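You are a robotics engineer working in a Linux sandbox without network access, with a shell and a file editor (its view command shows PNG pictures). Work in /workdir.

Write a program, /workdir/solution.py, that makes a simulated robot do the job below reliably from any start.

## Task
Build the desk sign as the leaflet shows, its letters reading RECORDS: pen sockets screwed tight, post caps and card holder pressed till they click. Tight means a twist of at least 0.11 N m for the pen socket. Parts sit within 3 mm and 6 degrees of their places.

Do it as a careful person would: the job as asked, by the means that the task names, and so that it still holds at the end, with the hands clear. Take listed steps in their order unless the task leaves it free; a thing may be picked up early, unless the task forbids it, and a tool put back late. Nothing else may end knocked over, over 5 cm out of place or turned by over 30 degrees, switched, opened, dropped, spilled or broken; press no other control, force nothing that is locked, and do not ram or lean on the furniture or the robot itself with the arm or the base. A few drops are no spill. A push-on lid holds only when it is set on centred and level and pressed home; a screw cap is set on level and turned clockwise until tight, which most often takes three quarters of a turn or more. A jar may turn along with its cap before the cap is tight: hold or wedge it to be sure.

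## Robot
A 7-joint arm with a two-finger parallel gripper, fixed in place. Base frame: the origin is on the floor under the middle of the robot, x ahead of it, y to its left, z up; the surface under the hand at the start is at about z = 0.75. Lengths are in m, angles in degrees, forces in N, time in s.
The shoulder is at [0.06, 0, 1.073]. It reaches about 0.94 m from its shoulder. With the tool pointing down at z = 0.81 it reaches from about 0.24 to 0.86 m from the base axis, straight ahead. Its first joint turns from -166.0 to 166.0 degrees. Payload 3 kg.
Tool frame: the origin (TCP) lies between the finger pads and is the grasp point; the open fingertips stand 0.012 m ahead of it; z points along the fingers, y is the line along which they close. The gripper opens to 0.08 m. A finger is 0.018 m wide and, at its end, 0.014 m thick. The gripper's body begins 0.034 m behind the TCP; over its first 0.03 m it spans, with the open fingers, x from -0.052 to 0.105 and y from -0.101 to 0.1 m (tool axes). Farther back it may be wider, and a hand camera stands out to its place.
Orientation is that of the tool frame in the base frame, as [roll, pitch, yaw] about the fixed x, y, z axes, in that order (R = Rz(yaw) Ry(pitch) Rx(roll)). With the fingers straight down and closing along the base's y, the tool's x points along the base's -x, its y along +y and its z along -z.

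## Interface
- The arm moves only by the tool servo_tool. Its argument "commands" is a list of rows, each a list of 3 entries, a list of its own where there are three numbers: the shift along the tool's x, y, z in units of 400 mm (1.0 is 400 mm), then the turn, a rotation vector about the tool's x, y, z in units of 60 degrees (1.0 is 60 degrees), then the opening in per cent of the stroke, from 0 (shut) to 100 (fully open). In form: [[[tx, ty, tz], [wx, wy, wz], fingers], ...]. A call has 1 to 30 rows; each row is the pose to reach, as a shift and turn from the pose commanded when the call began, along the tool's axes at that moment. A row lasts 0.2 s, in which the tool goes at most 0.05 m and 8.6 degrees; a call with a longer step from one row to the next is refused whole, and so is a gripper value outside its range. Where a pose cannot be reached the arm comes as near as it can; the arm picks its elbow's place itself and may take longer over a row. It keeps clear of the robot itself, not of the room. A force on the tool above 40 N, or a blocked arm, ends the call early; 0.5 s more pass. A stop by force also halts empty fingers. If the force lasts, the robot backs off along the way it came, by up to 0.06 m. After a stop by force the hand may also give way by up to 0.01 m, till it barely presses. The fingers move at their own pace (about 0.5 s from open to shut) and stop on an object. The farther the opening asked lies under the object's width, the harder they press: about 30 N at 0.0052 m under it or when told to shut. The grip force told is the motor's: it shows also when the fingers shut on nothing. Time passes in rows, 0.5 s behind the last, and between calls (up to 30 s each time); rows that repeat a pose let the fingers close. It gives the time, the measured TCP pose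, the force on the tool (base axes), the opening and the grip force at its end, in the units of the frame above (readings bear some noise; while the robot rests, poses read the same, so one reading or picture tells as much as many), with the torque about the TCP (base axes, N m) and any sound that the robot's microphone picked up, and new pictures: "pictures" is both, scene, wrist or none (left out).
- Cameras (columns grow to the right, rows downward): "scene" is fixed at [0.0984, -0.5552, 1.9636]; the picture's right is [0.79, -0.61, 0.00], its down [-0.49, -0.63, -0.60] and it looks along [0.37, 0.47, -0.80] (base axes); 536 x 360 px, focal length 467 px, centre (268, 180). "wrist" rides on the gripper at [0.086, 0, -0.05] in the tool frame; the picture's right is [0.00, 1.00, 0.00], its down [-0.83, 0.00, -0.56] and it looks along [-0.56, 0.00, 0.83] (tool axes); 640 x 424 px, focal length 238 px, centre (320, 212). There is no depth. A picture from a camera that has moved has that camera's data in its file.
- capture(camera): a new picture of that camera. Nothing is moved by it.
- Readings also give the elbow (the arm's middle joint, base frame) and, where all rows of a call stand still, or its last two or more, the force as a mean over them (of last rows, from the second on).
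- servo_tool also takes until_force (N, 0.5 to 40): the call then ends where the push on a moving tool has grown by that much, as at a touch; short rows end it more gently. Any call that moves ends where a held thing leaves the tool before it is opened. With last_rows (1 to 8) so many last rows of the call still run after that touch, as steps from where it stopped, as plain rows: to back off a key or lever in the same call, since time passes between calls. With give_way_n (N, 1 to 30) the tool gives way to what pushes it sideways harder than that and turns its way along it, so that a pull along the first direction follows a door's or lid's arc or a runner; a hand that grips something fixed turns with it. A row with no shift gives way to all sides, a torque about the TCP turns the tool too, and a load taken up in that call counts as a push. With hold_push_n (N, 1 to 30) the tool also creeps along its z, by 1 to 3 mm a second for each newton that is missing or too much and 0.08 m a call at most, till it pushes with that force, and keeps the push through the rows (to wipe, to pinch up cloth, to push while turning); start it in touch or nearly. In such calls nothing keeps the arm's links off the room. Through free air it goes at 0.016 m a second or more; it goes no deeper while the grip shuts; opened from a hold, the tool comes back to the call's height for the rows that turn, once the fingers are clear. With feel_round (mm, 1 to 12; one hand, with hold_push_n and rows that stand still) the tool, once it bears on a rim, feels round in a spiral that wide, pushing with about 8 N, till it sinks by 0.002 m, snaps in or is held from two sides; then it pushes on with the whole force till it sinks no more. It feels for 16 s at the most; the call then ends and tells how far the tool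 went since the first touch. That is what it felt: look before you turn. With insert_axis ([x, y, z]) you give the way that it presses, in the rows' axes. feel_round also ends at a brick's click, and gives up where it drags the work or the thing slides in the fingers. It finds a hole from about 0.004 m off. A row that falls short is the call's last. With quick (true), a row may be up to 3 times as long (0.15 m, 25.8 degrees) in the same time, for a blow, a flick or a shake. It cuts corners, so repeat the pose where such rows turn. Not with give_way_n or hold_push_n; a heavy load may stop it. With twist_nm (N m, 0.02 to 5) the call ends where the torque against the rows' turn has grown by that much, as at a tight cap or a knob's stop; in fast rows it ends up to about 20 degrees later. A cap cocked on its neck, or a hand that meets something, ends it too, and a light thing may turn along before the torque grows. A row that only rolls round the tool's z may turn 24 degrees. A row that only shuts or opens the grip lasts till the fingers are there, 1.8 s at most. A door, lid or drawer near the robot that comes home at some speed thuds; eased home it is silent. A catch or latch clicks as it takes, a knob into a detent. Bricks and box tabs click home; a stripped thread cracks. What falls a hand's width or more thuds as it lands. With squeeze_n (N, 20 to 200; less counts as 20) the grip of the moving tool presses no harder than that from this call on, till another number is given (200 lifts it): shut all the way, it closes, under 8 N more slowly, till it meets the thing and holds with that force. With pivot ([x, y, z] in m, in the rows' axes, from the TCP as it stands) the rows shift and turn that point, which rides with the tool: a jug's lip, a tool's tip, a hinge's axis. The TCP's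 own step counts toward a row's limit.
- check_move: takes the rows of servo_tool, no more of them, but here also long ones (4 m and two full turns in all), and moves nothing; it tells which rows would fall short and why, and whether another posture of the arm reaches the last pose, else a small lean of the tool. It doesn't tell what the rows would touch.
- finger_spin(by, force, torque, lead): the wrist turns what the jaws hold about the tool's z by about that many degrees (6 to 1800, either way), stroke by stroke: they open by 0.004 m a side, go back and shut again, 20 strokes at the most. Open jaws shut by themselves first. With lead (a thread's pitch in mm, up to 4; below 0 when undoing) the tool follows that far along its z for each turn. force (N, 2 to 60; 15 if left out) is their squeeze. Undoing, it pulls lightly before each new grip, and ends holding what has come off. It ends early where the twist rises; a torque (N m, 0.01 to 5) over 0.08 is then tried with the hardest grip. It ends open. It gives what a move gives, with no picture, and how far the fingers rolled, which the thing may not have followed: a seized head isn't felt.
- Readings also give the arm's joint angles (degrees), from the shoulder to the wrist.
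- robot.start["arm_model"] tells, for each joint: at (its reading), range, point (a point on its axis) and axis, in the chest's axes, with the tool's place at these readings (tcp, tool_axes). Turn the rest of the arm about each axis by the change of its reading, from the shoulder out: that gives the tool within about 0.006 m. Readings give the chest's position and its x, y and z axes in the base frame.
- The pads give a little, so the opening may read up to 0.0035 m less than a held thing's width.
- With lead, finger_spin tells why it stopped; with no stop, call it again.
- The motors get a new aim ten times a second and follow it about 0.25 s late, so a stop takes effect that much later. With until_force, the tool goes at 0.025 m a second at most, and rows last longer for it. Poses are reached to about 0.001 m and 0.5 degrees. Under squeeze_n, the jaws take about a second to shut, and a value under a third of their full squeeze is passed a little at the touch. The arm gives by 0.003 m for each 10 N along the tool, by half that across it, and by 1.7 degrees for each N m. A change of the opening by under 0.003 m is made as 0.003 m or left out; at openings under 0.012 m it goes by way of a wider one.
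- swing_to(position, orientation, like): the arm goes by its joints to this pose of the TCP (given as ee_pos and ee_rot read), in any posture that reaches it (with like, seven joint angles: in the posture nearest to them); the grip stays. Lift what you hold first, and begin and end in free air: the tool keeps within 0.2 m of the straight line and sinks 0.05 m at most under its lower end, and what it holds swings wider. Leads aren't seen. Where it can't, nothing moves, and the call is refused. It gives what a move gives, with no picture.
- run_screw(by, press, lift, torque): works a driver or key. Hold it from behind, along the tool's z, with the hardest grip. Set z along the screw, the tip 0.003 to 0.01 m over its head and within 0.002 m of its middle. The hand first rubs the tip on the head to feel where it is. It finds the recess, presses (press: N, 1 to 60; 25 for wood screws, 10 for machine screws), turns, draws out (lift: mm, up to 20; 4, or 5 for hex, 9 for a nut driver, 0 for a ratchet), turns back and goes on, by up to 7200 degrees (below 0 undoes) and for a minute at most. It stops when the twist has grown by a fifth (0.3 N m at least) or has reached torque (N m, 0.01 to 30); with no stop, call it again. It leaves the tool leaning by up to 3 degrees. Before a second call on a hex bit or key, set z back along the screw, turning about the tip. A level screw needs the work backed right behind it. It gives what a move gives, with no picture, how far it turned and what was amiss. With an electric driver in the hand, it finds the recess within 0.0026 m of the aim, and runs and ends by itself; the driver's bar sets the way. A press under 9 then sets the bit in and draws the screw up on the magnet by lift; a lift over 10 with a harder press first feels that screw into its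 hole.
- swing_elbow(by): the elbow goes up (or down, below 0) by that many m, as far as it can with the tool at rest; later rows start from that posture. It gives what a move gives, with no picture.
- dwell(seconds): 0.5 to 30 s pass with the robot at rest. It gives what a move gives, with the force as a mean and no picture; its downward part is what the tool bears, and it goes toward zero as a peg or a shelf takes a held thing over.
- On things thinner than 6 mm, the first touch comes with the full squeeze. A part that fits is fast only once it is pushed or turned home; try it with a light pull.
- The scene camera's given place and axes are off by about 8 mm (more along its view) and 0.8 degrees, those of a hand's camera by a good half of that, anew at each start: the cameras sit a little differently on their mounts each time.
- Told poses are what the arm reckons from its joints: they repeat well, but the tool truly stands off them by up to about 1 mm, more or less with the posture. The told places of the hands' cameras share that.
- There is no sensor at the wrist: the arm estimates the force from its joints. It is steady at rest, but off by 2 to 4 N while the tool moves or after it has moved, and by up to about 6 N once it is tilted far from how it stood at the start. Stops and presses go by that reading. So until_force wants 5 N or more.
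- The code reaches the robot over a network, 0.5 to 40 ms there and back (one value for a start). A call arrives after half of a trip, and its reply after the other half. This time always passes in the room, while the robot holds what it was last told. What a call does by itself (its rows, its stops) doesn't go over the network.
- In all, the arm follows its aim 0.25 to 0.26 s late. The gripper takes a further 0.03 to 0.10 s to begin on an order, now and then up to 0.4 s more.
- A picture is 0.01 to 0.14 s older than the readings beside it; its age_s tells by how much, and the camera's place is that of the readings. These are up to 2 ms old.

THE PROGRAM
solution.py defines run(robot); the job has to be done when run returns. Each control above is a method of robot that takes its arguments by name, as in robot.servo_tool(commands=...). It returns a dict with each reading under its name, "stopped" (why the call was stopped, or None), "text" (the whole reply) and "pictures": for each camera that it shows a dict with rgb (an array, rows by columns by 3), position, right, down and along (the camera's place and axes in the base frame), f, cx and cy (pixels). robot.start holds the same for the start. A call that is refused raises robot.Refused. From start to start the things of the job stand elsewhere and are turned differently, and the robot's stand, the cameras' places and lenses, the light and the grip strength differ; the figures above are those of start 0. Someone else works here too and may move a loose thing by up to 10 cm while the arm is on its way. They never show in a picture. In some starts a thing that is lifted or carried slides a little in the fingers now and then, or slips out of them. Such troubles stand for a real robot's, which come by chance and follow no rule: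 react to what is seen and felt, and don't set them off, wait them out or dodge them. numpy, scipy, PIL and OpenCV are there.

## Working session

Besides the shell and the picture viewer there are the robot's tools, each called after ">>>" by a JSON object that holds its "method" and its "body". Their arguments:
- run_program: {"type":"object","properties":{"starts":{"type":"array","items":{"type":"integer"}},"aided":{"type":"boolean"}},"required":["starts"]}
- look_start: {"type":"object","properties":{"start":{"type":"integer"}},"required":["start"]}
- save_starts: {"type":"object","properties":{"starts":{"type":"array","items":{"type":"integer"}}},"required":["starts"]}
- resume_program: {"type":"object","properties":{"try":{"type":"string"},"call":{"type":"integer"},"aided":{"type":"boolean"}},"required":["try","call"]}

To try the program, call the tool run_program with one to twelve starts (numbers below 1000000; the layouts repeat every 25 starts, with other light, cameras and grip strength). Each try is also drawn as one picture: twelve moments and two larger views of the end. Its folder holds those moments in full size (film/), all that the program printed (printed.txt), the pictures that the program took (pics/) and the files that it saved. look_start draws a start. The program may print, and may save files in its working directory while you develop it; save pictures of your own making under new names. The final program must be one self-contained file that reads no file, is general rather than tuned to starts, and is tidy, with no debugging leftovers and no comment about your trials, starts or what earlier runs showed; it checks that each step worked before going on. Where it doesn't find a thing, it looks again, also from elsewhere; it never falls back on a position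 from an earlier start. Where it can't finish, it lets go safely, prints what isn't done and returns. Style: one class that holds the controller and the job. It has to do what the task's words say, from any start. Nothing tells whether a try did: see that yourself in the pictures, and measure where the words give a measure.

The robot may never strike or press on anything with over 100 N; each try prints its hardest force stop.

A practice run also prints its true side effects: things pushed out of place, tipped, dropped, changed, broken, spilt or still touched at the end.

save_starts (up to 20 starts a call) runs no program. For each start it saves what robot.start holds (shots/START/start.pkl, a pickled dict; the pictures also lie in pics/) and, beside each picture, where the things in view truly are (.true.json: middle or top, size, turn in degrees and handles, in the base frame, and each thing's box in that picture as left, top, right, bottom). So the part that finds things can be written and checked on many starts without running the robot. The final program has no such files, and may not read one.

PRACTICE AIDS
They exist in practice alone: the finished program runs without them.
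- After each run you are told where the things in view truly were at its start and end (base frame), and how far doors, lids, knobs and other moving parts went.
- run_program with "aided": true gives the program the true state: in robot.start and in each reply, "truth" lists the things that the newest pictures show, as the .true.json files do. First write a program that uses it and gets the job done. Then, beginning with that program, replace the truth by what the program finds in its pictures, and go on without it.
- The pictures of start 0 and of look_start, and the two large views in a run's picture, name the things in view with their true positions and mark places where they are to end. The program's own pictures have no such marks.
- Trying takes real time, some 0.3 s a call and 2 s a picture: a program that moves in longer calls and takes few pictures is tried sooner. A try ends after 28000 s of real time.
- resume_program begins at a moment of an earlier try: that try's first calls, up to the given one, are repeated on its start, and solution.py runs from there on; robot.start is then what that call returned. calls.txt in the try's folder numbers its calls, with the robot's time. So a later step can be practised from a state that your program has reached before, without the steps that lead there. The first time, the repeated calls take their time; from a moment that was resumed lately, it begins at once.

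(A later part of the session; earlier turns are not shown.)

```bash
cd /workdir && cat src/f_find.py src/g_read.py
```

```text
# ---------------------------------------------------------------- finding the parts

SIDES = np.array([np.eye(4), *(turn(axis, a) for axis in 'xy' for a in (90, -90)), turn('x', 180)])


def make_thing(kind, T, score=1.0):
    return Record(kind=kind, T=T, score=score, in_hand=None, laid=0, bother=getattr(kind, 'bother', np.inf),
                  evidence=np.zeros((len(kind.ways), len(kind.labels))) if kind in PARTS else None)


def boxes_of(*things):
    return np.vstack([NO_BOXES] + [moved_boxes(thing.T, thing.kind.boxes) for thing in things])


def middle(thing):
    return place(thing.T, thing.kind.centre)


def shift_all(things, by):
    for thing in things:
        thing.T = shifted(thing.T, by)


def spun(T, centre, axis, angle):
    return nudged(T, np.r_[0, 0, 0, np.radians(angle) * np.asarray(axis)], centre)


def set_down(kind, T, point):
    """The pose with the axes of T that has the part's underside over the point."""
    T = pose(R=T[:3, :3])
    low = corners(moved_boxes(T, kind.boxes))[:, 2].min()
    return shifted(T, point - [*place(T, kind.centre)[:2], low])


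def plinth_site(picture):
    """Roughly where the dark plinth lies between its two wooden trays, by the room's camera."""
    view, line = make_view(picture), np.arange(-1.1, 1.105, 0.01)
    X = np.stack(np.meshgrid(0.3 + line, line, [DESK + 0.015], indexing='ij'), -1)[:, :, 0]
    colours = sample(view.rgb, project(view, X)).astype(np.float32)
    warm = colours[..., 0] - colours[..., 2]
    warm = ramp(warm / np.percentile(warm[colours.any(-1)], 97), 0.2, 0.5).astype(np.float32)
    near, sites = grid(500, 10).reshape(101, 101, 3), []
    for yaw in range(-180, 180, 3):
        u, v, _ = place(turn('z', -yaw), near / MM).transpose(2, 0, 1)
        kernel = 0
        for left, right, front, back, weight in ((-440, -210, -95, 130, 1), (205, 445, -95, 130, 1), (-155, 155, -80, 75, -1),
                                                 (-450, 450, -200, -120, -1), (-520, -460, -100, 130, -0.3)):
            area = (u > left) & (u < right) & (v > front) & (v < back)
            kernel = kernel + weight * area / area.sum()
        vote = cv2.filter2D(warm, -1, kernel, borderType=cv2.BORDER_CONSTANT) - 9 * (X @ turn('z', yaw)[:3, 1] < 0.2)
        sites.append((vote.max(), yaw, X.reshape(-1, 3)[vote.argmax()]))
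    _, yaw, point = max(sites, key=lambda site: site[0])
    return pose([*point[:2], DESK]) @ turn('z', yaw)


def rests(kind):
    """For each side that a part can lie on, its turns that look different."""
    if 'rests' not in kind.cache:
        groups, seen, alike = [], np.zeros((0, 3, 3)), np.vstack(kind.ways[:, None] @ kind.twins)
        for side in SIDES:
            group = []
            for T in spins(10) @ side:
                if not (np.einsum('ij,nij->n', T[:3, :3], seen) > 2.98).any():
                    group.append(T)
                    seen = np.vstack([seen, (T @ alike)[:, :3, :3]])
            groups += [group] * bool(group)
        kind.cache['rests'] = groups
    return kind.cache['rests']


def best_views(views, kind, T, blockers, count):
    """The nearest of the views that show most of a part."""
    centre = place(T, kind.centre)
    views = [view for view in views if in_frame(view, project(view, centre))]
    worth = [edges_in_view(kind, T, view, blockers, 40).share ** 2 / norm(view.T[:3, 3] - centre) for view in views]
    return [views[k] for k in np.argsort(worth)[::-1][:count] if worth[k] > 0.2 * max(worth)]


def likeness(kind, T, views, blockers):
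    """How much the pictures look like the part at that pose, from 0 to 1."""
    match, fill, halo, shown = [], [], [], 0.0
    for view in views:
        edges = edges_in_view(kind, T, view, blockers, 200)
        if len(edges.X):
            offset, clear = seek_edges(view, edges, 2)
            like, rim = paint(view, kind.colour), edges.inward != 0
            inner = project(view, 0.65 * edges.X + 0.35 * place(T, kind.centre))
            outer = edges.pixels - 4 * edges.inward[:, None] * edges.normal
            match.extend(np.minimum(1.5 * clear / (1 + (offset / 0.9) ** 2), 1))
            fill.extend(sample(like, inner[None])[0] / 255)
            halo.extend(sample(like, outer[None])[0][rim] / 255)
            shown += edges.share
    if len(halo) < 12:
        return 0.0
    return np.mean(match) * min(np.mean(fill) / kind.fill, 1) * (1 - 0.7 * np.mean(halo)) * min(shown / 0.8, 1)


def leans_in_hole(kind, T):
    return kind.wobble > 1 and T[2, 2] > 0.9


def lies_flat(kind, T):
    return kind is PLATE and abs(T[2, 1]) > 0.4


def leaning(kind, T, a=0, b=0):
    """A pen's pose in the hole where it stands, if it leans by these angles."""
    return pose(place(T, kind.pivot)) @ turn('z', heading(T[:3, 0])) @ turn('x', a) @ turn('y', b) @ pose(-kind.pivot)


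def leanings(kind, T, reach=99):
    """The poses in which a pen may lean in its hole, up to reach (degrees) from T."""
    poses = [leaning(kind, T, a, b) for a, b, _ in grid(12, 1.5) / MM if np.hypot(a, b) < 13]
    return [T] + [U for U in poses if np.degrees(norm((U - T)[:3, 2])) < reach]


def refined(kind, T, views, blockers):
    """The part fitted to the views: leaning as it does in T, unless it plainly doesn't. A pen may lie either way."""
    if leans_in_hole(kind, T):
        T = best_start(kind, leanings(kind, T), views, blockers, grid(2, 2))[0]
    elif kind.wobble > 1:
        T = fit(kind, T, views, blockers, FLAT, (4, 4, 3, 2))[0]
        T = best_start(kind, T @ kind.ways, views, blockers, np.outer(np.arange(-25, 26) * MM, T[:3, 2]), 200)[0]
    level = fit(kind, T, views, blockers, FLAT, (3, 3, 2, 2))[0]
    free = fit(kind, level, views, blockers, FREE, (3, 3, 3, 2, 2))[0]
    level, free = (make_thing(kind, U, likeness(kind, U, views, blockers)) for U in (level, free))
    return free if free.score > 1.15 * level.score else level


def plate_poses(T, views, blockers):
    """Where the long plate may be, from a rough pose: with that lean and, if it lies, also propped up."""
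    def turns(axis, most):
        return [spun(T, place(T, PLATE.centre), axis, angle) for angle in np.linspace(-most, most, 11)]

    def shifts(along, across, up=(0,)):
        return np.array(list(itertools.product(along, across, up))) * MM @ turn('z', heading(T[:3, 0]))[:3, :3].T
    T = best_start(PLATE, turns(UP, 7.5), views, blockers, shifts(range(-80, 81, 2), range(-12, 13, 2)), 150)[0]
    if not lies_flat(PLATE, T):
        return [T]
    return [T, best_start(PLATE, turns(T[:3, 0], 35), views, blockers, shifts(*[range(-8, 9, 2)] * 2, range(0, 25, 2)), 150)[0]]


def colour_spots(kind, ground, height, views, blockers):
    """The points, so high over a grid, at which the views agree on a patch of the part's colour; the best first."""
    points = ground + height * UP
    total, weight = np.zeros(points.shape[:2]), np.zeros(points.shape[:2]) + 3
    for view in views:
        eye, pixels = view.T[:3, 3], project(view, points)
        shows = in_frame(view, pixels) & (norm(points - eye) < 0.5) & (eye[2] > points[..., 2] + 0.02)
        if shows.any():
            sight = points[shows] - eye
            shows[shows] = in_sight(view, points[shows] - sight / sight[:, 2:] * (height - 7 * MM), blockers)
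            near = shows * norm(points - eye) ** -2.0
            total, weight = total + near * sample(paint(view, kind.colour), pixels) / 255, weight + near
    agreed = cv2.GaussianBlur(total / weight, (0, 0), 1.5) / kind.fill
    agreed -= cv2.GaussianBlur(agreed, (0, 0), 10)
    peaks = (agreed >= cv2.dilate(agreed, np.ones((7, 7)))) & (agreed > 0.15)
    return points[peaks][np.argsort(-agreed[peaks])]


def guess_at(kind, spot, levels, views, blockers):
    """The likeliest poses of a part that rests near the spot on one of the levels."""
    views = best_views(views, kind, set_down(kind, np.eye(4), np.r_[spot[:2], max(levels)]), blockers, 4)
    shifts = grid(min(max(kind.size) / MM / 2, 20), 2, (np.array(levels) - levels[0]) / MM)
    starts = [best_start(kind, [set_down(kind, T, np.r_[spot[:2], levels[0]]) for T in group], views, blockers, shifts)
              for group in rests(kind)]
    top = max(vote for _, vote in starts)
    starts = [T for T, vote in starts if vote > max(0.8 * top, 0.15)]
    if kind is PLATE:
        starts = [U for T in starts for U in plate_poses(T, views, blockers)]
    return [refined(kind, T, views, blockers) for T in starts]


def guess_leaning(kind, centre, views, blockers):
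    """The likeliest poses of a part that has its middle near the centre and may lean any way."""
    views = best_views(views, kind, pose(centre - kind.centre), blockers, 3)
    starts, shifts = [], grid(12, 3, range(-12, 13, 3))
    for group, lean in itertools.product(rests(kind), (20, 40)):
        turns = [way @ turn('x', lean) @ way.T @ T for T in group[::2] for way in spins(45)]
        poses = [shifted(T, centre - place(T, kind.centre)) for T in turns]
        starts.append(best_start(kind, poses, views, blockers, shifts, 40))
    starts.sort(key=lambda start: -start[1])
    return [refined(kind, fit(kind, T, views, blockers, FREE, (6, 5, 4, 4))[0], views, blockers) for T, _ in starts[:4]]


def same_pose(A, B, mm, degrees):
    return norm((A - B)[:3, 3]) < mm * MM and norm(turn_between(A, B)) < degrees


def alike(a, b):
    """Whether two things are the same part in much the same pose."""
    if a.kind is not b.kind or norm(middle(a) - middle(b)) > 8 * MM:
        return False
    return np.einsum('ij,nij->n', a.T[:3, :3], (b.T @ np.vstack(b.kind.ways[:, None] @ b.kind.twins))[:, :3, :3]).max() > 2.9


def overlap(a, b):
    """Whether two things would be in one another."""
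    if norm(middle(a) - middle(b)) > (norm(a.kind.size) + norm(b.kind.size)) / 2:
        return False
    return clearance(boxes_of(a)[None], boxes_of(b), 0)[0] < -4 * MM

# ---------------------------------------------------------------- reading the parts
# A part's outline leaves open which way round it is. Its print and its holes tell that.

WORD = 'RECORDS'
DOT = 0.5       # mm between the points at which a printed face is looked up


def inks(drawing, cell):
    """The patches of ink that a drawing shows side by side, its cells so many mm wide."""
    patches = zip(*(line.split() for line in drawing.strip().splitlines()))
    patches = [np.float32([['.:+#'.index(c) for c in row] for row in patch]) for patch in patches]
    return [cv2.resize(patch, None, fx=cell / DOT, fy=cell / DOT) for patch in patches]


LETTER.labels = 'RECODS'
LETTER.prints = [(at(0, -7.9, 26) @ turn('x', 90), inks("""
    .#####+:...... ..:++++++#+... ......:+++:... .....:++:..... .++++++::..... .....::+:.....
    .#######+..... ..:########... ....:#######:. ...:######:... :########+.... ....+#####:...
    .###::###:.... ..:##++++++... ...+####+###+. ..+###++###:.. :###++#####... ...+######+...
    .##+...##+.... ..:##:........ ..+##+....:++. ..##+....##+.. :##.....+##+.. ...##+..:++...
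    .##+...##+.... ..+##......... .:##+......... .+#+......##:. :##......+##.. ...##:........
    .##+..:##+.... ..+##:........ .+#+.......... .##:......+#+. :##.......##:. ...###:.......
    .###+####..... ..+###++++:... .##+.......... .##.......:#+. :##.......+#+. ...:###+......
    .#######:..... ..:#######+... .##:.......... :##.......:#+. :##.......+#+. ....+####:....
    .###+###+..... ..+###++++:... .##:.......... .##.......:#+. :##.......+#+. .....:####....
    .##+..###:.... ..+##:........ .##+.......... .##:......+#+. :##.......##:. .......+##+...
    .##+..:###.... ..:##......... .+##.......... .+#+......##:. :##......:##.. ........+##...
    .##+...:##+... ..:##:........ ..###......:+. .:##:....+##.. :##.....:##+.. ..:#....+##...
    .##+....+##:.. ..+##+::::+... ..:###+:::+##. ..+###++###:.. :##+:++####... ..:##:::##+...
    .##+.....###.. ..+########:.. ...:########+. ...+######:... :########+.... ..:#######:...
    .++:.....:++:. ..:########... ....:++###+:.. ....:+#++:.... :######+:..... ...:+####:....
    .............. .............. .............. .............. .............. ..............
    """, 1.6)), (at(0, 0, 44), inks("""
    ..:::+:... ...:::::.. ....:::... ...:++:... ..:::::... ...::::...
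    .:######:. ..+#####:. ..:####+.. ..+####+.. .+#####+.. ..+####+..
    .:######+. ..+#####:. ..######+. .:######:. .+######:. .:######:.
    .:##:.+##. ..+##+::.. .:##+:###. .+##.:##+. .+##..##+. .:##::##+.
    .:##..:##. ..+##..... .:##..+##. .+#+..+#+. .+#+..##+. .+##..:+:.
    .:##..+##. ..+##..... .:##..+##. .+#+..+#+. .+#+..+#+. .:##:.....
    .:##+:##+. ..+##:.... .:##..:+:. .+#+..+#+. .+#+..+#+. ..###:....
    .:######:. ..+####+.. .:##...... .+#+..+#+. .+#+..+#+. ..:###:...
    .:######.. ..+#####.. .:##...... .+#+..+#+. .+#+..+#+. ...:###:..
    .:##+:##+. ..+##++:.. .:##...... .+#+..+#+. .+#+..+#+. ....:###..
    .:##..+#+. ..+##..... .:##..:#+. .+#+..+#+. .+#+..+#+. .....:##+.
    .:##..+#+. ..+#+..... .:##..+##. .+#+..+#+. .+#+..+#+. .:#+..##+.
    .:##..+#+. ..+#+..... .:##..+##. .+##..##+. .+#+..+#+. .+##..+#+.
    .:##..+#+. ..+##:.... .:##+:###. .+##::##+. .+##..##+. .:##::##+.
    .:##:.+##. ..+#####:. ..######+. .:######:. .+######:. .:######:.
    .:##:.+##. ..+#####:. ..:#####.. ..:####:.. .+#####+.. ..+####+..
    ..++..:+:. ...++++:.. ....:+:... ....::.... .:++++:... ....:::...
    """, 0.75))]
PACK.prints = [(side @ at(0, -6, 40) @ turn('x', 90), inks("""
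    ....................................
    .+#++:#.#...+#++:...++++.+:.:#:+#++.
    .+:..:#.#...++.....++..+:+:.:#..#...
    .+#++:#.#...+###:..++..+++:.:#..#...
    .#+:::#.#...++.....++..#:++.:+..#...
    .#:..:#.###++##++...+##+.:#+#:..#...
    ..........:...::.....:.....:........
    """, 2.0)) for side in spins(180)]
PLATE.prints = [(side @ at(0, -2.5, 30.5) @ turn('x', 90), [-gold for gold in inks("""
    ..............................................................
    .:+++++::++:.:+:.:++++:.:++:.:++:++::+++::..:++::+++::..:++:..
    .:##::::.+#+..+..#+..+#:.+#:..+:.+#..+#.:#+..+#..##..::.#:.::.
    .:++..:..++#+.+.:#:..:#+.+#:..+..+#..+#..##..##..##..:.:#+....
    ..+#++:..+:+#:+.+#:...#+.+#...+..+#..+#::#+..##..##:+:..+##+..
    ..++:::..+.:##+.+#:...#+.+#...+..+#..+#+#+...+#..##:::...:+#+.
    ..++...:.+..:##.:#:..:#+.+#:..+..+#..+#.+#:..##..##...:::..+#.
    .:+#:::+.+:..:#..+#::++..:#+:++..+#..+#:.##:.##..##:::+:+::++.
    .::::::::+:...:...::##:...::+:..:::::+::.:++:::::++::::.:++:..
    ....................:##:......................................
    ......................:.......................................
    """, 2.0)]) for side in spins(180)]

GROOVED = np.array([1.0, 0.0, 0.0])
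for kind, marks in (
        (SOCKET, [mouth(circle(17), 48), mouth(circle(5), 0, -UP)]),
        (CAP, [mouth(rectangle(19, 19), 0, -UP)]), (POT, [mouth(circle(30.2), 34)]),
        (POST, [mouth(rectangle(6, 6, 6), 88), edge_rows([9, -9, 16], [9, 9, 16], GROOVED, GROOVED, HOLLOW),
                np.vstack([edge_rows([9, y, 16], [9, y, 88], GROOVED, GROOVED, HOLLOW) for y in (-3, 3)])])):
    kind.tells = [make_shape([rows], [kind.boxes]) for rows in marks]


def sharpened(image, blur):
    return cv2.GaussianBlur(image, (0, 0), blur) - cv2.GaussianBlur(image, (0, 0), 2.0 / DOT)


def print_evidence(view, frame, patches, blockers):
    """For each patch of ink, how much a face in the picture speaks for it or against it."""
    sight = view.T[:3, 3] - frame[:3, 3]
    pixel, facing = norm(sight) / view.f / MM, unit(sight) @ frame[:3, 2]
    rows, columns = np.array(patches[0].shape) + 4
    x, y = np.meshgrid(np.arange(columns) - columns / 2 + 0.5, rows / 2 - 0.5 - np.arange(rows))
    X = place(frame, np.dstack([x, y, 0 * x]) * DOT * MM)
    if facing < 0.2 or in_sight(view, X[2::5, 2::5].reshape(-1, 3), blockers).mean() < 0.9:
        return np.zeros(len(patches))
    seen = sample(view.rgb, project(view, X)).mean(2).astype(np.float32)
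    seen = sharpened(-seen / (np.percentile(seen, 80) + 1), 0.5)
    blur = min(0.5 * pixel / np.sqrt(facing), 1.5) / DOT
    agreed = [cv2.matchTemplate(seen, sharpened(np.pad(patch, 2), blur)[2:-2, 2:-2], cv2.TM_CCOEFF_NORMED).max()
              for patch in patches]
    agreed = np.maximum(agreed, 0) ** 2 * seen.var() / (seen.var() + 0.015 ** 2)
    return min(facing / pixel ** 2, 1) * (-np.log(1.02 - agreed) - 0.4)


def hole_evidence(view, tells, T, blockers):
    """How much the picture speaks for the rims of a part's holes, or against them."""
    edges = edges_in_view(tells, T, view, blockers)
    if len(edges.X) < 8:
        return 0.0
    sight = view.T[:3, 3] - edges.X.mean(0)
    pixel, facing = norm(sight) / view.f / MM, unit(sight) @ T[:3, :3] @ tells.edges[0, 6:9]
    offset, clear = seek_edges(view, edges, 2)
    return 2 * edges.share * min(facing / pixel, 1) ** 2 * (np.mean(clear / (1 + (offset / 1.5) ** 2)) - 0.4)


def read(thing, view, blockers):
    """Adds what a picture says for each way round that a thing may be, and for each of its labels."""
    kind, more = thing.kind, np.zeros((len(thing.kind.ways), len(thing.kind.labels)))
    for row, T in zip(more, thing.T @ kind.ways):
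        for frame, patches in kind.prints:
            row += print_evidence(view, T @ frame, patches, blockers)
        for tells in kind.tells:
            row += hole_evidence(view, tells, T, blockers)
    thing.evidence = thing.evidence + more


def turn_right_way(thing, label=' '):
    """Gives a thing the pose that its evidence favours; tells how sure that is and whether it changed."""
    ways, column = thing.kind.ways, thing.evidence[:, thing.kind.labels.index(label)]
    best, lead = column.argmax(), np.diff(np.sort(np.r_[-9, column]))[-1]
    alike = np.einsum('aij,btij->abt', (ways[best] @ ways)[:, :3, :3], (ways[:, None] @ thing.kind.twins)[..., :3, :3])
    thing.T, thing.evidence = thing.T @ ways[best], thing.evidence[alike.max(2).argmax(1)]
    return lead, best != 0
```

```bash
cd /workdir && cat src/g_take.py src/h_motion.py
```

```text
# ---------------------------------------------------------------- grips

PLAY = 6 * MM       # by how much the open fingers are at least wider than a part
REGRIP = 3.0        # what it costs to put a part down and take it anew
SLIDE = 5.0         # what it costs to slide a part or a tray to where there is more room
ASKEW = 6.0         # what a grip costs more that isn't square to the part
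PAD = np.array([(x, 0, z) for x in (-7.2, -3.6, 0, 3.6, 7.2) for z in (-6, -2, 2, 6, 10)]) * MM


def grips(kind):
    """The ways to hold a part: the tool's poses in its frame (by twin and grip), widths and costs."""
    if 'grips' not in kind.cache:
        found = []
        for face in kind.faces:
            halves = (inverse(face.frame) @ kind.twins @ face.frame)[:, 1, 1]
            flips = (0,) if halves.min() < -0.99 else (0, 180)
            for height, back, angle, flip in itertools.product(face.heights, (0, 4, 8, 12), range(0, 360, 15), flips):
                T = at(z=height) @ turn('y', angle) @ turn('z', flip) @ at(z=-back)
                x, _, z = place(T, PAD).T / MM
                touching = (np.abs(x) < face.breadth / 2) & (z > face.low) & (z < face.high)
                share, T = touching.mean() / min(face.breadth / 14, 1), face.frame @ T
                if share > 0.35:
                    lever = norm(T[:3, 3] - kind.centre) / 0.05
                    cost = face.cost + 3 * max(1 - share, 0) ** 2 + lever ** 2 + back / 100
                    found.append((T, face.width, cost, PAD[touching].mean(0)))
        T, width, cost, touch = map(np.array, zip(*found))
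        free = clearance(moved_boxes(T, HAND_BODY), kind.boxes, 5 * MM) >= 5 * MM
        kind.cache['grips'] = Record(T=kind.twins[:, None] @ T[free], width=width[free], cost=cost[free], touch=touch[free])
    return kind.cache['grips']


def tilt_of(tools):
    return np.degrees(np.arccos(np.clip(-tools[..., 2, 2], -1, 1)))


def slant_cost(tools, most_tilt=65, most_lean=0.05):
    """What it costs that the fingers don't point down and don't close level."""
    tilt, lean = tilt_of(tools), np.abs(tools[..., 2, 1])
    return np.where((tilt < most_tilt) & (lean < lean.min() + most_lean), (tilt / 45) ** 2 + 10 * lean ** 2, np.inf)


def way_out(tools):
    """The direction, as near to up as may be, in which the open fingers slide off a part."""
    return unit(UP - tools[..., 2:3, 1] * tools[..., :3, 1])


def tightness(tools, opening, world, wanted=4 * MM, least=0.5 * MM):
    """What each pose of the hand costs for want of room; where it would touch, there is no end to it."""
    cost, roomy = np.full(len(tools), np.inf), wanted + 11 * MM
    fingers = clearance(moved_boxes(tools, finger_boxes(opening)), world, wanted)
    free = np.flatnonzero(fingers > least)
    body = clearance(moved_boxes(tools[free], HAND_BODY), world, roomy)
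    leaning = np.abs(tools[free, 2, 1]) > 0.05
    for back in (0.015, 0.03, 0.05):
        higher = tools[free[leaning]]
        higher[:, :3, 3] += back * way_out(higher)
        body[leaning] = np.minimum(body[leaning], clearance(moved_boxes(higher, HAND_BODY), world, roomy))
    cost[free] = np.where(body > least + MM, 4 * (1 - fingers[free] / wanted) ** 2 + 4 * (1 - body / roomy) ** 2, np.inf)
    return cost


def steady_sides(kind):
    """The sides on which a part rests safely, with what each grip costs to take it from there and to put it there.

    To be put there it may also be let go at a lean, from which it drops flat.
    """
    if 'sides' not in kind.cache:
        kind.cache['sides'] = []
        for side in SIDES:
            size = np.ptp(corners(moved_boxes(side, kind.boxes)), axis=0)
            if min(size[:2]) > 0.13 * size[2]:
                leans = [('x', 0)] + [(axis, angle) for axis, foot in zip('yx', size) for angle in (15, -15, 30, -30)
                                      if abs(angle) < 0.55 * heading([size[2], foot])]
                poses = np.array([set_down(kind, turn(*lean) @ side, np.zeros(3)) for lean in leans])
                risks = np.array([abs(angle) / 8 for _, angle in leans])
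                tools = poses[:, None, None] @ grips(kind).T
                cost = slant_cost(tools) + risks[:, None, None]
                cost[np.isfinite(cost)] += tightness(tools[np.isfinite(cost)], WIDE / 2, SURROUNDINGS[:1])
                kind.cache['sides'].append(Record(T=poses[0], poses=poses, risks=risks, take=cost[0], put=cost.min((0, 1))))
    return kind.cache['sides']


def ways_home(kind, seating, direct):
    """For each grip, what it costs from there to the seat and the rest on the way, if one is needed.

    A rest is a side to lay the part on, with the next grip and the cost from there. All are given, too.
    """
    options = grips(kind)
    to_go, then = seating + options.cost, np.full(len(seating), None)
    for last in (False, False, False, True):
        again = [side.take + to_go for side in steady_sides(kind)]
        stops = [Record(side=side, grip=options.T.reshape(-1, 4, 4)[cost.argmin()], cost=REGRIP + cost.min())
                 for side, cost in zip(steady_sides(kind), again)]
        if last and not direct:
            to_go = np.full(len(seating), np.inf)
        for stop in stops:
            total = options.cost + stop.side.put + stop.cost
            then[total < to_go] = stop
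            to_go = np.minimum(to_go, total)
    return to_go, then, stops


def lay_down(thing, side):
    """The best way to let the held thing go on a side: its cost, its pose then, and its pose at rest."""
    poses = side.poses[:, None] @ thing.kind.twins
    tools = (poses @ inverse(thing.in_hand)).reshape(-1, 4, 4)
    cost = (tilt_of(tools) / 45) ** 2 + 30 * tools[:, 2, 1] ** 2 + np.repeat(side.risks, poses.shape[1])
    cost += np.minimum(tightness(tools, WIDE / 2, SURROUNDINGS[:1], least=-2 * MM), 50)
    lean, twin = np.unravel_index(cost.argmin(), poses.shape[:2])
    return cost.min(), poses[lean, twin], poses[0, twin]


def rough_grips(thing, count=25000):
    """Grips that are askew to a loose thing, which turns into them or is caught by its corners.

    Gives the hand's poses, the openings and the costs.
    """
    options, chance = grips(thing.kind), np.random.default_rng(0)
    tools = thing.T @ options.T
    cost = slant_cost(tools, 65, 0.4) + options.cost
    odds = np.exp(-cost.ravel() / 3)
    twin, grip = np.unravel_index(chance.choice(odds.size, count, p=odds / odds.sum()), cost.shape)
    tools = tools[twin, grip]
    pivot = tools[:, :3, 3] + np.einsum('nij,nj->ni', tools[:, :3, :3], options.touch[grip])
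    lever = norm((pivot - middle(thing))[:, :2])
    skew, tilt, lean, sink = chance.uniform(-1, 1, (4, count, 1))
    skew = np.radians(skew * (50 - 0.5 * lever[:, None] / MM))
    R = (Rotation.from_rotvec(skew * UP) * Rotation.from_rotvec(0.13 * tilt * tools[:, :3, 1] + 0.1 * lean * tools[:, :3, 0]))
    tools[:, :3, 3] = pivot + R.apply(tools[:, :3, 3] - pivot + 2 * MM * sink * tools[:, :3, 2])
    tools[:, :3, :3] = R.as_matrix() @ tools[:, :3, :3]
    skew, foot = np.abs(skew[:, 0]), (22 + 25 * np.sin(np.radians(tilt_of(tools)))) * MM
    whole = 2 * np.abs(np.einsum('nkj,nj->nk', corners(boxes_of(thing)) - tools[:, None, :3, 3], tools[:, :3, 1])).max(1)
    opening = np.minimum(whole, (options.width[grip] + foot * np.sin(skew)) / np.cos(skew)) + PLAY
    some = opening < WIDE
    return tools[some], opening[some], (cost[twin, grip] + (skew / 0.5) ** 2 * (1 + lever / (8 * MM)))[some]


def bearing_on(points, tilts):
    """Poses of the hand in which the lowest edge of the fingertips lies on one of the points."""
    tools = np.array([hand((0, 0, 0), yaw, tilt) @ at(-9 * np.sign(tilt), 0, -FINGERTIP / MM)
                      for yaw in range(0, 360, 15) for tilt in tilts])
    return np.vstack([shifted(tools, point) for point in points])


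def sliding_holds(thing):
    """Poses of the hand to slide a part by: each lot with its costs, its directions and whether it rakes.

    The fingertips bear on the part's top or, across the axis of one that would roll, rake it from behind.
    """
    boxes, axis = boxes_of(thing), thing.T[:3, 2]
    height = np.ptp(corners(boxes)[:, 2])
    lies, tilts = abs(axis[2]) < 0.5, range(-55, 56, 5) if height < 40 * MM else [0]
    along = 4 * thing.T[:3, 0] if thing.kind is PLATE else axis
    spine = middle(thing) + np.outer(np.arange(-16, 17, 8) * MM if lies else [0], along * [1, 1, 0])
    poses = bearing_on(spine + height / 2 * UP, tilts)
    if not (thing.kind.round and lies):
        ways = (thing.T @ SIDES[np.abs(thing.T[2, :3] @ SIDES[:, :3, 2].T).argmax()] @ spins(30))[:, :3, 0]
        yield poses, (tilt_of(poses) / 20) ** 4, unit(ways * [1, 1, 0]), False      # slanting fingertips skid on a flat top
        return
    yield poses, 3 * (poses[:, :3, 1] @ axis) ** 8, unit(np.outer([1, -1], axis * [1, 1, 0])), False
    for way in unit(np.cross([axis, -axis], UP)):
        poses = bearing_on(np.vstack([spine + high * height * UP - back * MM * way
                                      for high in (0, 0.22) for back in np.arange(-1, 17, 3) + height / 2 / MM]), tilts)
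        poses = poses[np.abs(poses[:, :3, 1] @ axis) > 0.8]
        gaps = clearance(moved_boxes(poses, finger_boxes(0)), boxes, 4 * MM)
        poses = poses[(gaps > 1.5 * MM) & (gaps < 4 * MM)]
        yield poses, 8 * (poses[:, :3, 1] @ way) ** 2, [way], True


def squared_up(thing):
    """A thing's pose; if it is round and lies, rolled so that two of its faces to grip stand upright."""
    if not thing.kind.round or abs(thing.T[2, 2]) > 0.97:
        return thing.T
    return thing.T @ turn('z', wrap(24 * heading(thing.T[2, :2])) / 24)


# A plate that lies flat is taken by its long edges and let go over the plinth's left edge. Its foot sinks into the
# gap to the tray, which keeps it from sliding while one finger tips it up and both then close on its faces.

def tipped(angle):
    """The plate's pose, from its upright one, when it is tipped forward by an angle."""
    return at(0, -2.5) @ turn('x', angle) @ at(0, 2.5)


def plate_grip(height):
    return at(-21, 0, height) @ turn('y', 180)


EDGE_GRIPS = np.array([at(x, 0, 30) @ turn('x', 90) @ twin @ at(z=1.3) @ turn('y', tilt) @ at(9 * np.sign(tilt), 0, -FINGERTIP / MM)
                       for x in (0, -15, 15, -30, 30) for twin in spins(180) for tilt in (0, -12, 12)])
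LEDGE = at(-194, 0, PLINTH_TOP, 90) @ tipped(90)
IN_GAP = np.array([at(-162 - PLINTH_TOP * np.tan(np.radians(angle)), 0, 0, 90) @ tipped(angle) for angle in range(40, 66, 2)])
GAP_ROOM = np.vstack([box((-200, -125), (-92, 92), (0, 60)), box((-240, -110), (-48, 48), (0, 60))])
TIP_OPENING = 45 * MM


def tipping(T, lowest):
    """The hand's path to tip up a plate that leans in the pose T; the fingertips keep above the lowest height."""
    lean = np.degrees(np.arcsin(T[2, 1]))
    path = np.array([T @ tipped(angle - lean) @ at(0, -2.5, 60) @ turn('x', -angle) @ at(0, TIP_OPENING / 2 / MM) @ plate_grip(0)
                     for angle in np.linspace(lean, 20, 20)])
    path[:, 2, 3] += max(lowest + FINGERTIP - path[0, 2, 3], 0) * (1 - np.linspace(0, 1, 20) ** 3)
    return path


# ---------------------------------------------------------------- the leaflet's steps

def make_seat(kind, T, depth, how='insert', hosts=(), label=' ', most_tilt=32):
    """A part's pose on the plinth, how deep it goes in (mm), and the seats of the parts that take it."""
    return Record(kind=kind, T=T, depth=depth * MM, how=how, hosts=hosts, label=label, most_tilt=most_tilt)


SOCKET_SEATS = [make_seat(SOCKET, at(*stud, PLINTH_TOP), 9, 'screw', most_tilt=1) for stud in STUDS]
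POST_SEATS = [make_seat(POST, at(*hole, 8, yaw), 16) for hole, yaw in zip(POST_HOLES, (0, 180))]
CARD_SEAT = make_seat(HOLDER, at(*HOLDER_SEAT, 16), 8, 'press')
SEATS = [
    *SOCKET_SEATS, *POST_SEATS, make_seat(PLATE, at(0, 58, 24), 72, hosts=POST_SEATS),
    *(make_seat(CAP, at(*hole, 88), 8, 'press', [post]) for hole, post in zip(POST_HOLES, POST_SEATS)),
    CARD_SEAT, make_seat(INKPOT, at(*INKPOT_SEAT, 16), 8), make_seat(POT, at(*POT_SEAT, 16), 8),
    make_seat(PACK, at(*HOLDER_SEAT, 28), 22, hosts=[CARD_SEAT]),
    *(make_seat(LETTER, at(*slot, 14), 10, label=letter) for slot, letter in zip(SLOTS, WORD)),
    *(make_seat(pen, at(*stud, 38), 34, hosts=[socket], most_tilt=95)
      for pen, stud, socket in zip((RED_PEN, BLUE_PEN), STUDS, SOCKET_SEATS))]

# ---------------------------------------------------------------- the controller and the job

TOUR = [((0, -170), (0, -230)), ((-230, -130), (-200, -230)), ((-380, -90), (-400, -200)), ((-380, 80), (-410, 0)),
        ((-380, 170), (-390, 180)), ((-280, 170), (-280, 170)), ((-260, 50), (-230, -10)), ((260, 50), (230, -10)),
        ((280, 190), (270, 180)), ((380, 190), (380, 190)), ((380, 60), (410, 0)), ((380, -90), (400, -190)),
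        ((230, -110), (200, -200))]     # seen from the plinth (mm): where the camera looks, and from where
SAG = 25 * MM       # how far a carried part may have slid down in the fingers unnoticed


class Trouble(Exception):
    """A step did not go as it should."""


class SignBuilder:
    def __init__(self, robot):
        self.robot = robot
        self.arm = arm_model(robot.start)
        self.opening = WIDE                 # what the fingers were last told
        self.mount = np.eye(4)              # the camera's true pose, from its told one
        self.site = None                    # where the plinth stood at first
        self.plinth, self.trays = None, []
        self.drawn = {}                     # the trays that were drawn forward, with where they stood
        self.fixtures = []                  # plinth, trays and leaflet
        self.things = []                    # the parts, as far as they are found
        self.held = None
        self.seated = {}                    # by seat, the parts that are home
        self.tried = Counter()              # by seat, how often a part was brought to it
        self.fastened = set()               # the seats where a part was screwed tight or clicked
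        self.lost = []                      # the parts that weren't where they seemed to be
        self.failed = []                    # the poses of the hand in which it failed to take a part
        self.last = None                    # the part that was handled last
        self.slack = 0.0                    # how much of the margin round things is given up in a tight place
        self.clicked = False
        self.chance = np.random.default_rng(0)
        self.gains = np.ones(3)             # what makes the camera's colours true
        self.note(robot.start)

    # ------------------------------------------------------------ moving

    def note(self, reply):
        self.reply, self.gap = reply, reply['finger_gap']
        self.joints = np.array(reply['joint angles'])
        self.clicked |= any(sound in str(reply.get('heard')) for sound in ('click', 'snap'))
        self.tool = pose(reply['ee_pos'], Rotation.from_euler('xyz', reply['ee_rot'], degrees=True).as_matrix())
        if self.held:
            self.held.T = self.tool @ self.held.in_hand

    def send(self, poses, **options):
        """One call that takes the hand through the poses; gives why it stopped early, if so."""
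        steps = inverse(self.tool) @ np.array(poses)
        turns = Rotation.from_matrix(steps[:, :3, :3]).as_rotvec(degrees=True)
        rows = [[(step[:3, 3] / 0.4).tolist(), (angle / 60).tolist(), float(100 * self.opening / WIDE)]
                for step, angle in zip(steps, turns)]
        self.note(self.robot.servo_tool(commands=rows, **options))
        if self.held and self.gap < max(self.held.width - 4.5 * MM, 1 * MM):
            thing, self.held = self.held, None
            self.forget(thing)
            raise Trouble(f'the {thing.kind.name} slipped out')
        return self.reply['stopped']

    def settle(self, goal, within, tries=2):
        """Takes up what the hand is off its goal."""
        for _ in range(tries):
            if not same_pose(goal, self.tool, within / MM, within / MM / 2):
                self.send([*waypoints(self.tool, goal), goal])

    def follow_path(self, path):
        for k in range(0, len(path), 22):
            some = path[k:k + 22]
            if self.send([*some, some[-1]]):
                raise Trouble(f"the arm was {self.reply['stopped']}")
            if norm((some[-1] - self.tool)[:3, 3]) > 15 * MM:
                raise Trouble('the arm fell short')

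    def creep(self, goal, force=7, stride=1.5 * MM, **options):
        """Goes slowly to the goal; tells whether it met something on the way."""
        path = waypoints(self.tool, goal, stride=stride, swing=1.0)
        return any(self.send(path[k:k + 30], until_force=force, **options) for k in range(0, len(path), 30))

    def ease_off(self):
        """Takes back the push with which the hand bears down."""
        if self.reply['ft_force'][2] > 4:
            self.send([shifted(self.tool, 0.45 * MM * self.reply['ft_force'][2] * UP)] * 2)

    def rise(self, by, stride=0.02):
        self.ease_off()
        self.follow_path(waypoints(self.tool, shifted(self.tool, by * UP), stride=stride))

    def blockers(self, *left_out):
        """The boxes of everything that stands on the desk or is in the hand."""
        things = [thing for thing in self.fixtures + self.things if thing not in left_out]
        return np.vstack([moved_boxes(self.site, SURROUNDINGS[1:]), boxes_of(*things)])

    def world(self, *left_out):
        """The boxes that the hand has to keep clear of: also under the caps, and where a lost part was."""
        eaves = [moved_boxes(thing.T, block(25, 25, -64, 0)) for thing in self.seated.values() if thing.kind is CAP]
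        ghosts = [thing for kind in filter(self.missing, PARTS)
                  for thing in [thing for thing in self.lost if thing.kind is kind][-self.missing(kind):]]
        boxes = np.vstack([self.blockers(self.held, *left_out), boxes_of(*ghosts), *eaves])
        boxes[:, 3, :3] = np.maximum(boxes[:, 3, :3] - self.slack, 2.5 * MM)
        return np.vstack([moved_boxes(self.site, SURROUNDINGS[:1]), boxes])

    def haze(self, less=0):
        """The layer over the desk in which parts that aren't found may stand."""
        height = max([70] + [kind.size[2] / MM + 30 for kind in filter(self.missing, PARTS)])
        return block(3000, 3000, 0, height - less, self.site)

    def load_boxes(self):
        return moved_boxes(self.held.in_hand, self.held.kind.boxes) if self.held else NO_BOXES

    def movers(self):
        """The boxes of the hand and of what it holds, in the tool's frame."""
        return np.vstack([HAND_BODY, finger_boxes(max(self.gap, self.opening)), self.load_boxes()])

    def crossings(self, goal):
        """The stops on the ways across to a goal: level ones from low to high, then ones that draw a stretched arm in."""
        ends = (self.tool, goal)
        for height in max(goal[2, 3], self.tool[2, 3]) + np.array([0, 1, 2, 3, 4, 5, 6, 8, 10, 13, 16, 20]) * 0.015:
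            a, b = (shifted(T, (height - T[2, 3]) * UP) for T in ends)
            yield [a, b]
            yield [a, *(hand(T[:3, 3], yaw_and_lean(T)[0]) for T in (a, b)), b]
        for lifts, height in itertools.product(itertools.product((0.09, 0.04, 0), repeat=2), (0.2, 0.3)):
            a, b = (shifted(T, lift * UP) for T, lift in zip(ends, lifts))
            drawn_in = [T[:2, 3] * min(0.7 / norm(T[:2, 3]), 1) for T in ends]
            yield [a, *(hand([*p, DESK + height], yaw_and_lean(T)[0]) for p, T in zip(drawn_in, ends)), b]

    def route(self, goal):
        """The first way up and across that is clear and within the joints' range; it ends over the goal."""
        world, movers, haze, sagged = self.world(), self.movers(), NO_BOXES, NO_BOXES
        if norm((goal - self.tool)[:2, 3]) > 0.12:
            haze, sagged = self.haze(), moved_boxes(pose(-SAG * self.tool[2, :3]), self.load_boxes())
        for stops, long_way in itertools.product(self.crossings(goal), (False, True)):
            legs = [(p, q, 2 * k == len(stops)) for k, (p, q) in enumerate(zip([self.tool, *stops], stops))]
            if all(clearance(moved_boxes(waypoints(p, q, long_way and main, 0.015), np.vstack([movers, sagged]) if main else movers),
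                             np.vstack([world, haze]) if main else world, 8 * MM).min() >= 8 * MM for p, q, main in legs[1:]):
                path = [T for p, q, main in legs if not np.allclose(p, q, atol=1e-4) for T in waypoints(p, q, long_way and main)]
                trail, miss = follow(self.arm, [self.joints], np.array([*path, *waypoints(stops[-1], goal)])[:, None])
                room = joint_room(self.arm, np.vstack([self.joints, trail[:, 0]]))
                if miss < 0.003 and room.min() >= min(0, room[0] - 0.5) and arm_clearance(self.arm, trail[:, 0], world).min() > 0:
                    return path
        return None

    def raise_elbow(self):
        """Brings the elbow back up where it has drifted aside."""
        upright = postures(self.arm, [self.tool])[0]
        sunk = forward(self.arm, upright)[2][0, 3, 2] - forward(self.arm, self.joints[None])[2][0, 3, 2]
        if sunk > 0.015:
            self.note(self.robot.swing_elbow(by=float(sunk)))

    def regroup(self):
        """Takes the hand to the front of the desk, and the arm into its usual posture if it has turned over."""
        if abs(self.joints[2]) > 90:
            shoulder = self.arm.points[0]
            high = hand(shoulder + 0.53 * unit((self.tool[:3, 3] - shoulder) * [1, 1, 0]), yaw_and_lean(self.tool)[0])
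            self.follow_path(self.route(high) or [])
            if norm((high - self.tool)[:2, 3]) < 15 * MM:
                self.note(self.robot.swing_to(position=self.reply['ee_pos'], orientation=self.reply['ee_rot'],
                                              like=postures(self.arm, [self.tool])[0][0].tolist()))
        self.follow_path(self.route(self.site @ hand((0, -0.2, 0.25), 90)) or [])
        self.raise_elbow()

    def travel(self, goal, within=2 * MM):
        path = self.route(goal)
        if path is None:
            self.regroup()
            path = self.route(goal)
        if path is None:
            raise Trouble('the arm has no clear way there')
        if norm((goal - self.tool)[:2, 3]) > 0.05 or norm(turn_between(self.tool, goal)) > 20:
            self.follow_path(path)
            self.raise_elbow()
            path = []
        over = path[-1] if path else self.tool
        self.follow_path(path + list(waypoints(over, goal)) * bool(norm((goal - over)[:3, 3]) > 1 * MM))
        self.settle(goal, within)

    def strains(self, tools, opening, world, others, *room):
        """What each pose of the hand costs: in the world and for the joints, then by each of the others."""
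        costs = np.zeros((1 + len(others), len(tools)))
        costs[0], opening = tightness(tools, opening, world, *room), np.broadcast_to(opening, len(tools))
        free = np.flatnonzero(np.isfinite(costs[0]))
        if len(free):
            rough = (tools[free, :3] * [20, 20, 20, 100]).round().reshape(len(free), -1)
            _, some, like = np.unique(rough + 0.0, axis=0, return_index=True, return_inverse=True)
            q, spare = postures(self.arm, tools[free[some]])
            above = follow(self.arm, q, [shifted(tools[free[some]], 0.05 * k * UP) for k in (1, 2)])[0][-1]
            spare = np.minimum(spare, joint_room(self.arm, above))
            costs[0, free] += np.where(spare > 4, 2 * np.maximum(1 - spare / 20, 0) ** 2, np.inf)[like.ravel()]
            for cost, boxes in zip(costs, [world, *others]):
                cost[free] += np.where(arm_clearance(self.arm, q, boxes) > 8 * MM, 0, np.inf)[like.ravel()]
            for cost, boxes in zip(costs[1:], others):
                cost[free] += tightness(tools[free], opening[free], boxes, *room)
        return costs

    def strain(self, tools, opening, world, *room):
        return self.strains(tools, opening, world, [], *room)[0]

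    # ------------------------------------------------------------ looking

    def snap(self):
        view = make_view(self.robot.capture(camera='wrist')['pictures']['wrist'], self.tool, self.gap)
        view.T, view.gains = view.told @ self.mount, self.gains
        return view

    def look_at(self, point, eye, yaw=None, tilt=-15):
        """A picture of the point from the eye, or from as near to it as the hand gets."""
        inward = unit((self.arm.points[0] - eye) * [1, 1, 0])
        moves = np.array([back * inward + up * UP for back in (0, 0.03, 0.06, 0.1, 0.15)
                          for up in (0, 0.025, 0.05, 0.08, 0.12)])
        now = yaw_and_lean(self.tool)[0] if yaw is None else yaw
        angles = np.array(list(itertools.product(range(-180, 180, 15), range(-30, 31, 15))))
        tools = np.tile([hand((0, 0, 0), now + a, b) for a, b in angles], (len(moves), 1, 1, 1))
        tools[..., :3, 3] = eye + moves[:, None] - (tools @ CAMERA)[..., :3, 3]
        sight = unit(np.einsum('mi,maij->maj', point - eye - moves, (tools @ CAMERA)[..., :3, :3]))
        cost = (norm(moves)[:, None] / 0.03 + (norm(sight - unit(np.array([0, -0.15, 1]))) / 0.4) ** 4
                + np.abs(angles[:, 0]) / (120 if yaw is None else 30) + np.abs(angles[:, 1] - tilt) / 30)
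        world = self.world()
        cost += 5 * np.array([hidden(eye + move, point[None], world, -2 * MM) for move in moves])
        order = np.argsort(cost.ravel())[:1500]
        tools, cost = tools.reshape(-1, 4, 4)[order], cost.ravel()[order]
        world = np.vstack([world, self.haze(40)])
        best = (np.inf, None)
        for k in range(0, len(cost), 50):
            if cost[k] < best[0]:
                total = cost[k:k + 50] + self.strain(tools[k:k + 50], WIDE, world, 20 * MM, 10 * MM)
                best = min(best, (total.min(), k + total.argmin()), key=lambda pair: pair[0])
        if best[1] is None:
            raise Trouble('the hand cannot get a look there')
        if not self.held:
            self.opening = WIDE
        self.travel(tools[best[1]], 6 * MM)
        return self.snap()

    def look_near(self, frame, point, eye, **how):
        """As look_at, with the places in mm in some frame."""
        return self.look_at(place(frame, np.array(point) * MM), place(frame, np.array(eye) * MM), **how)
```

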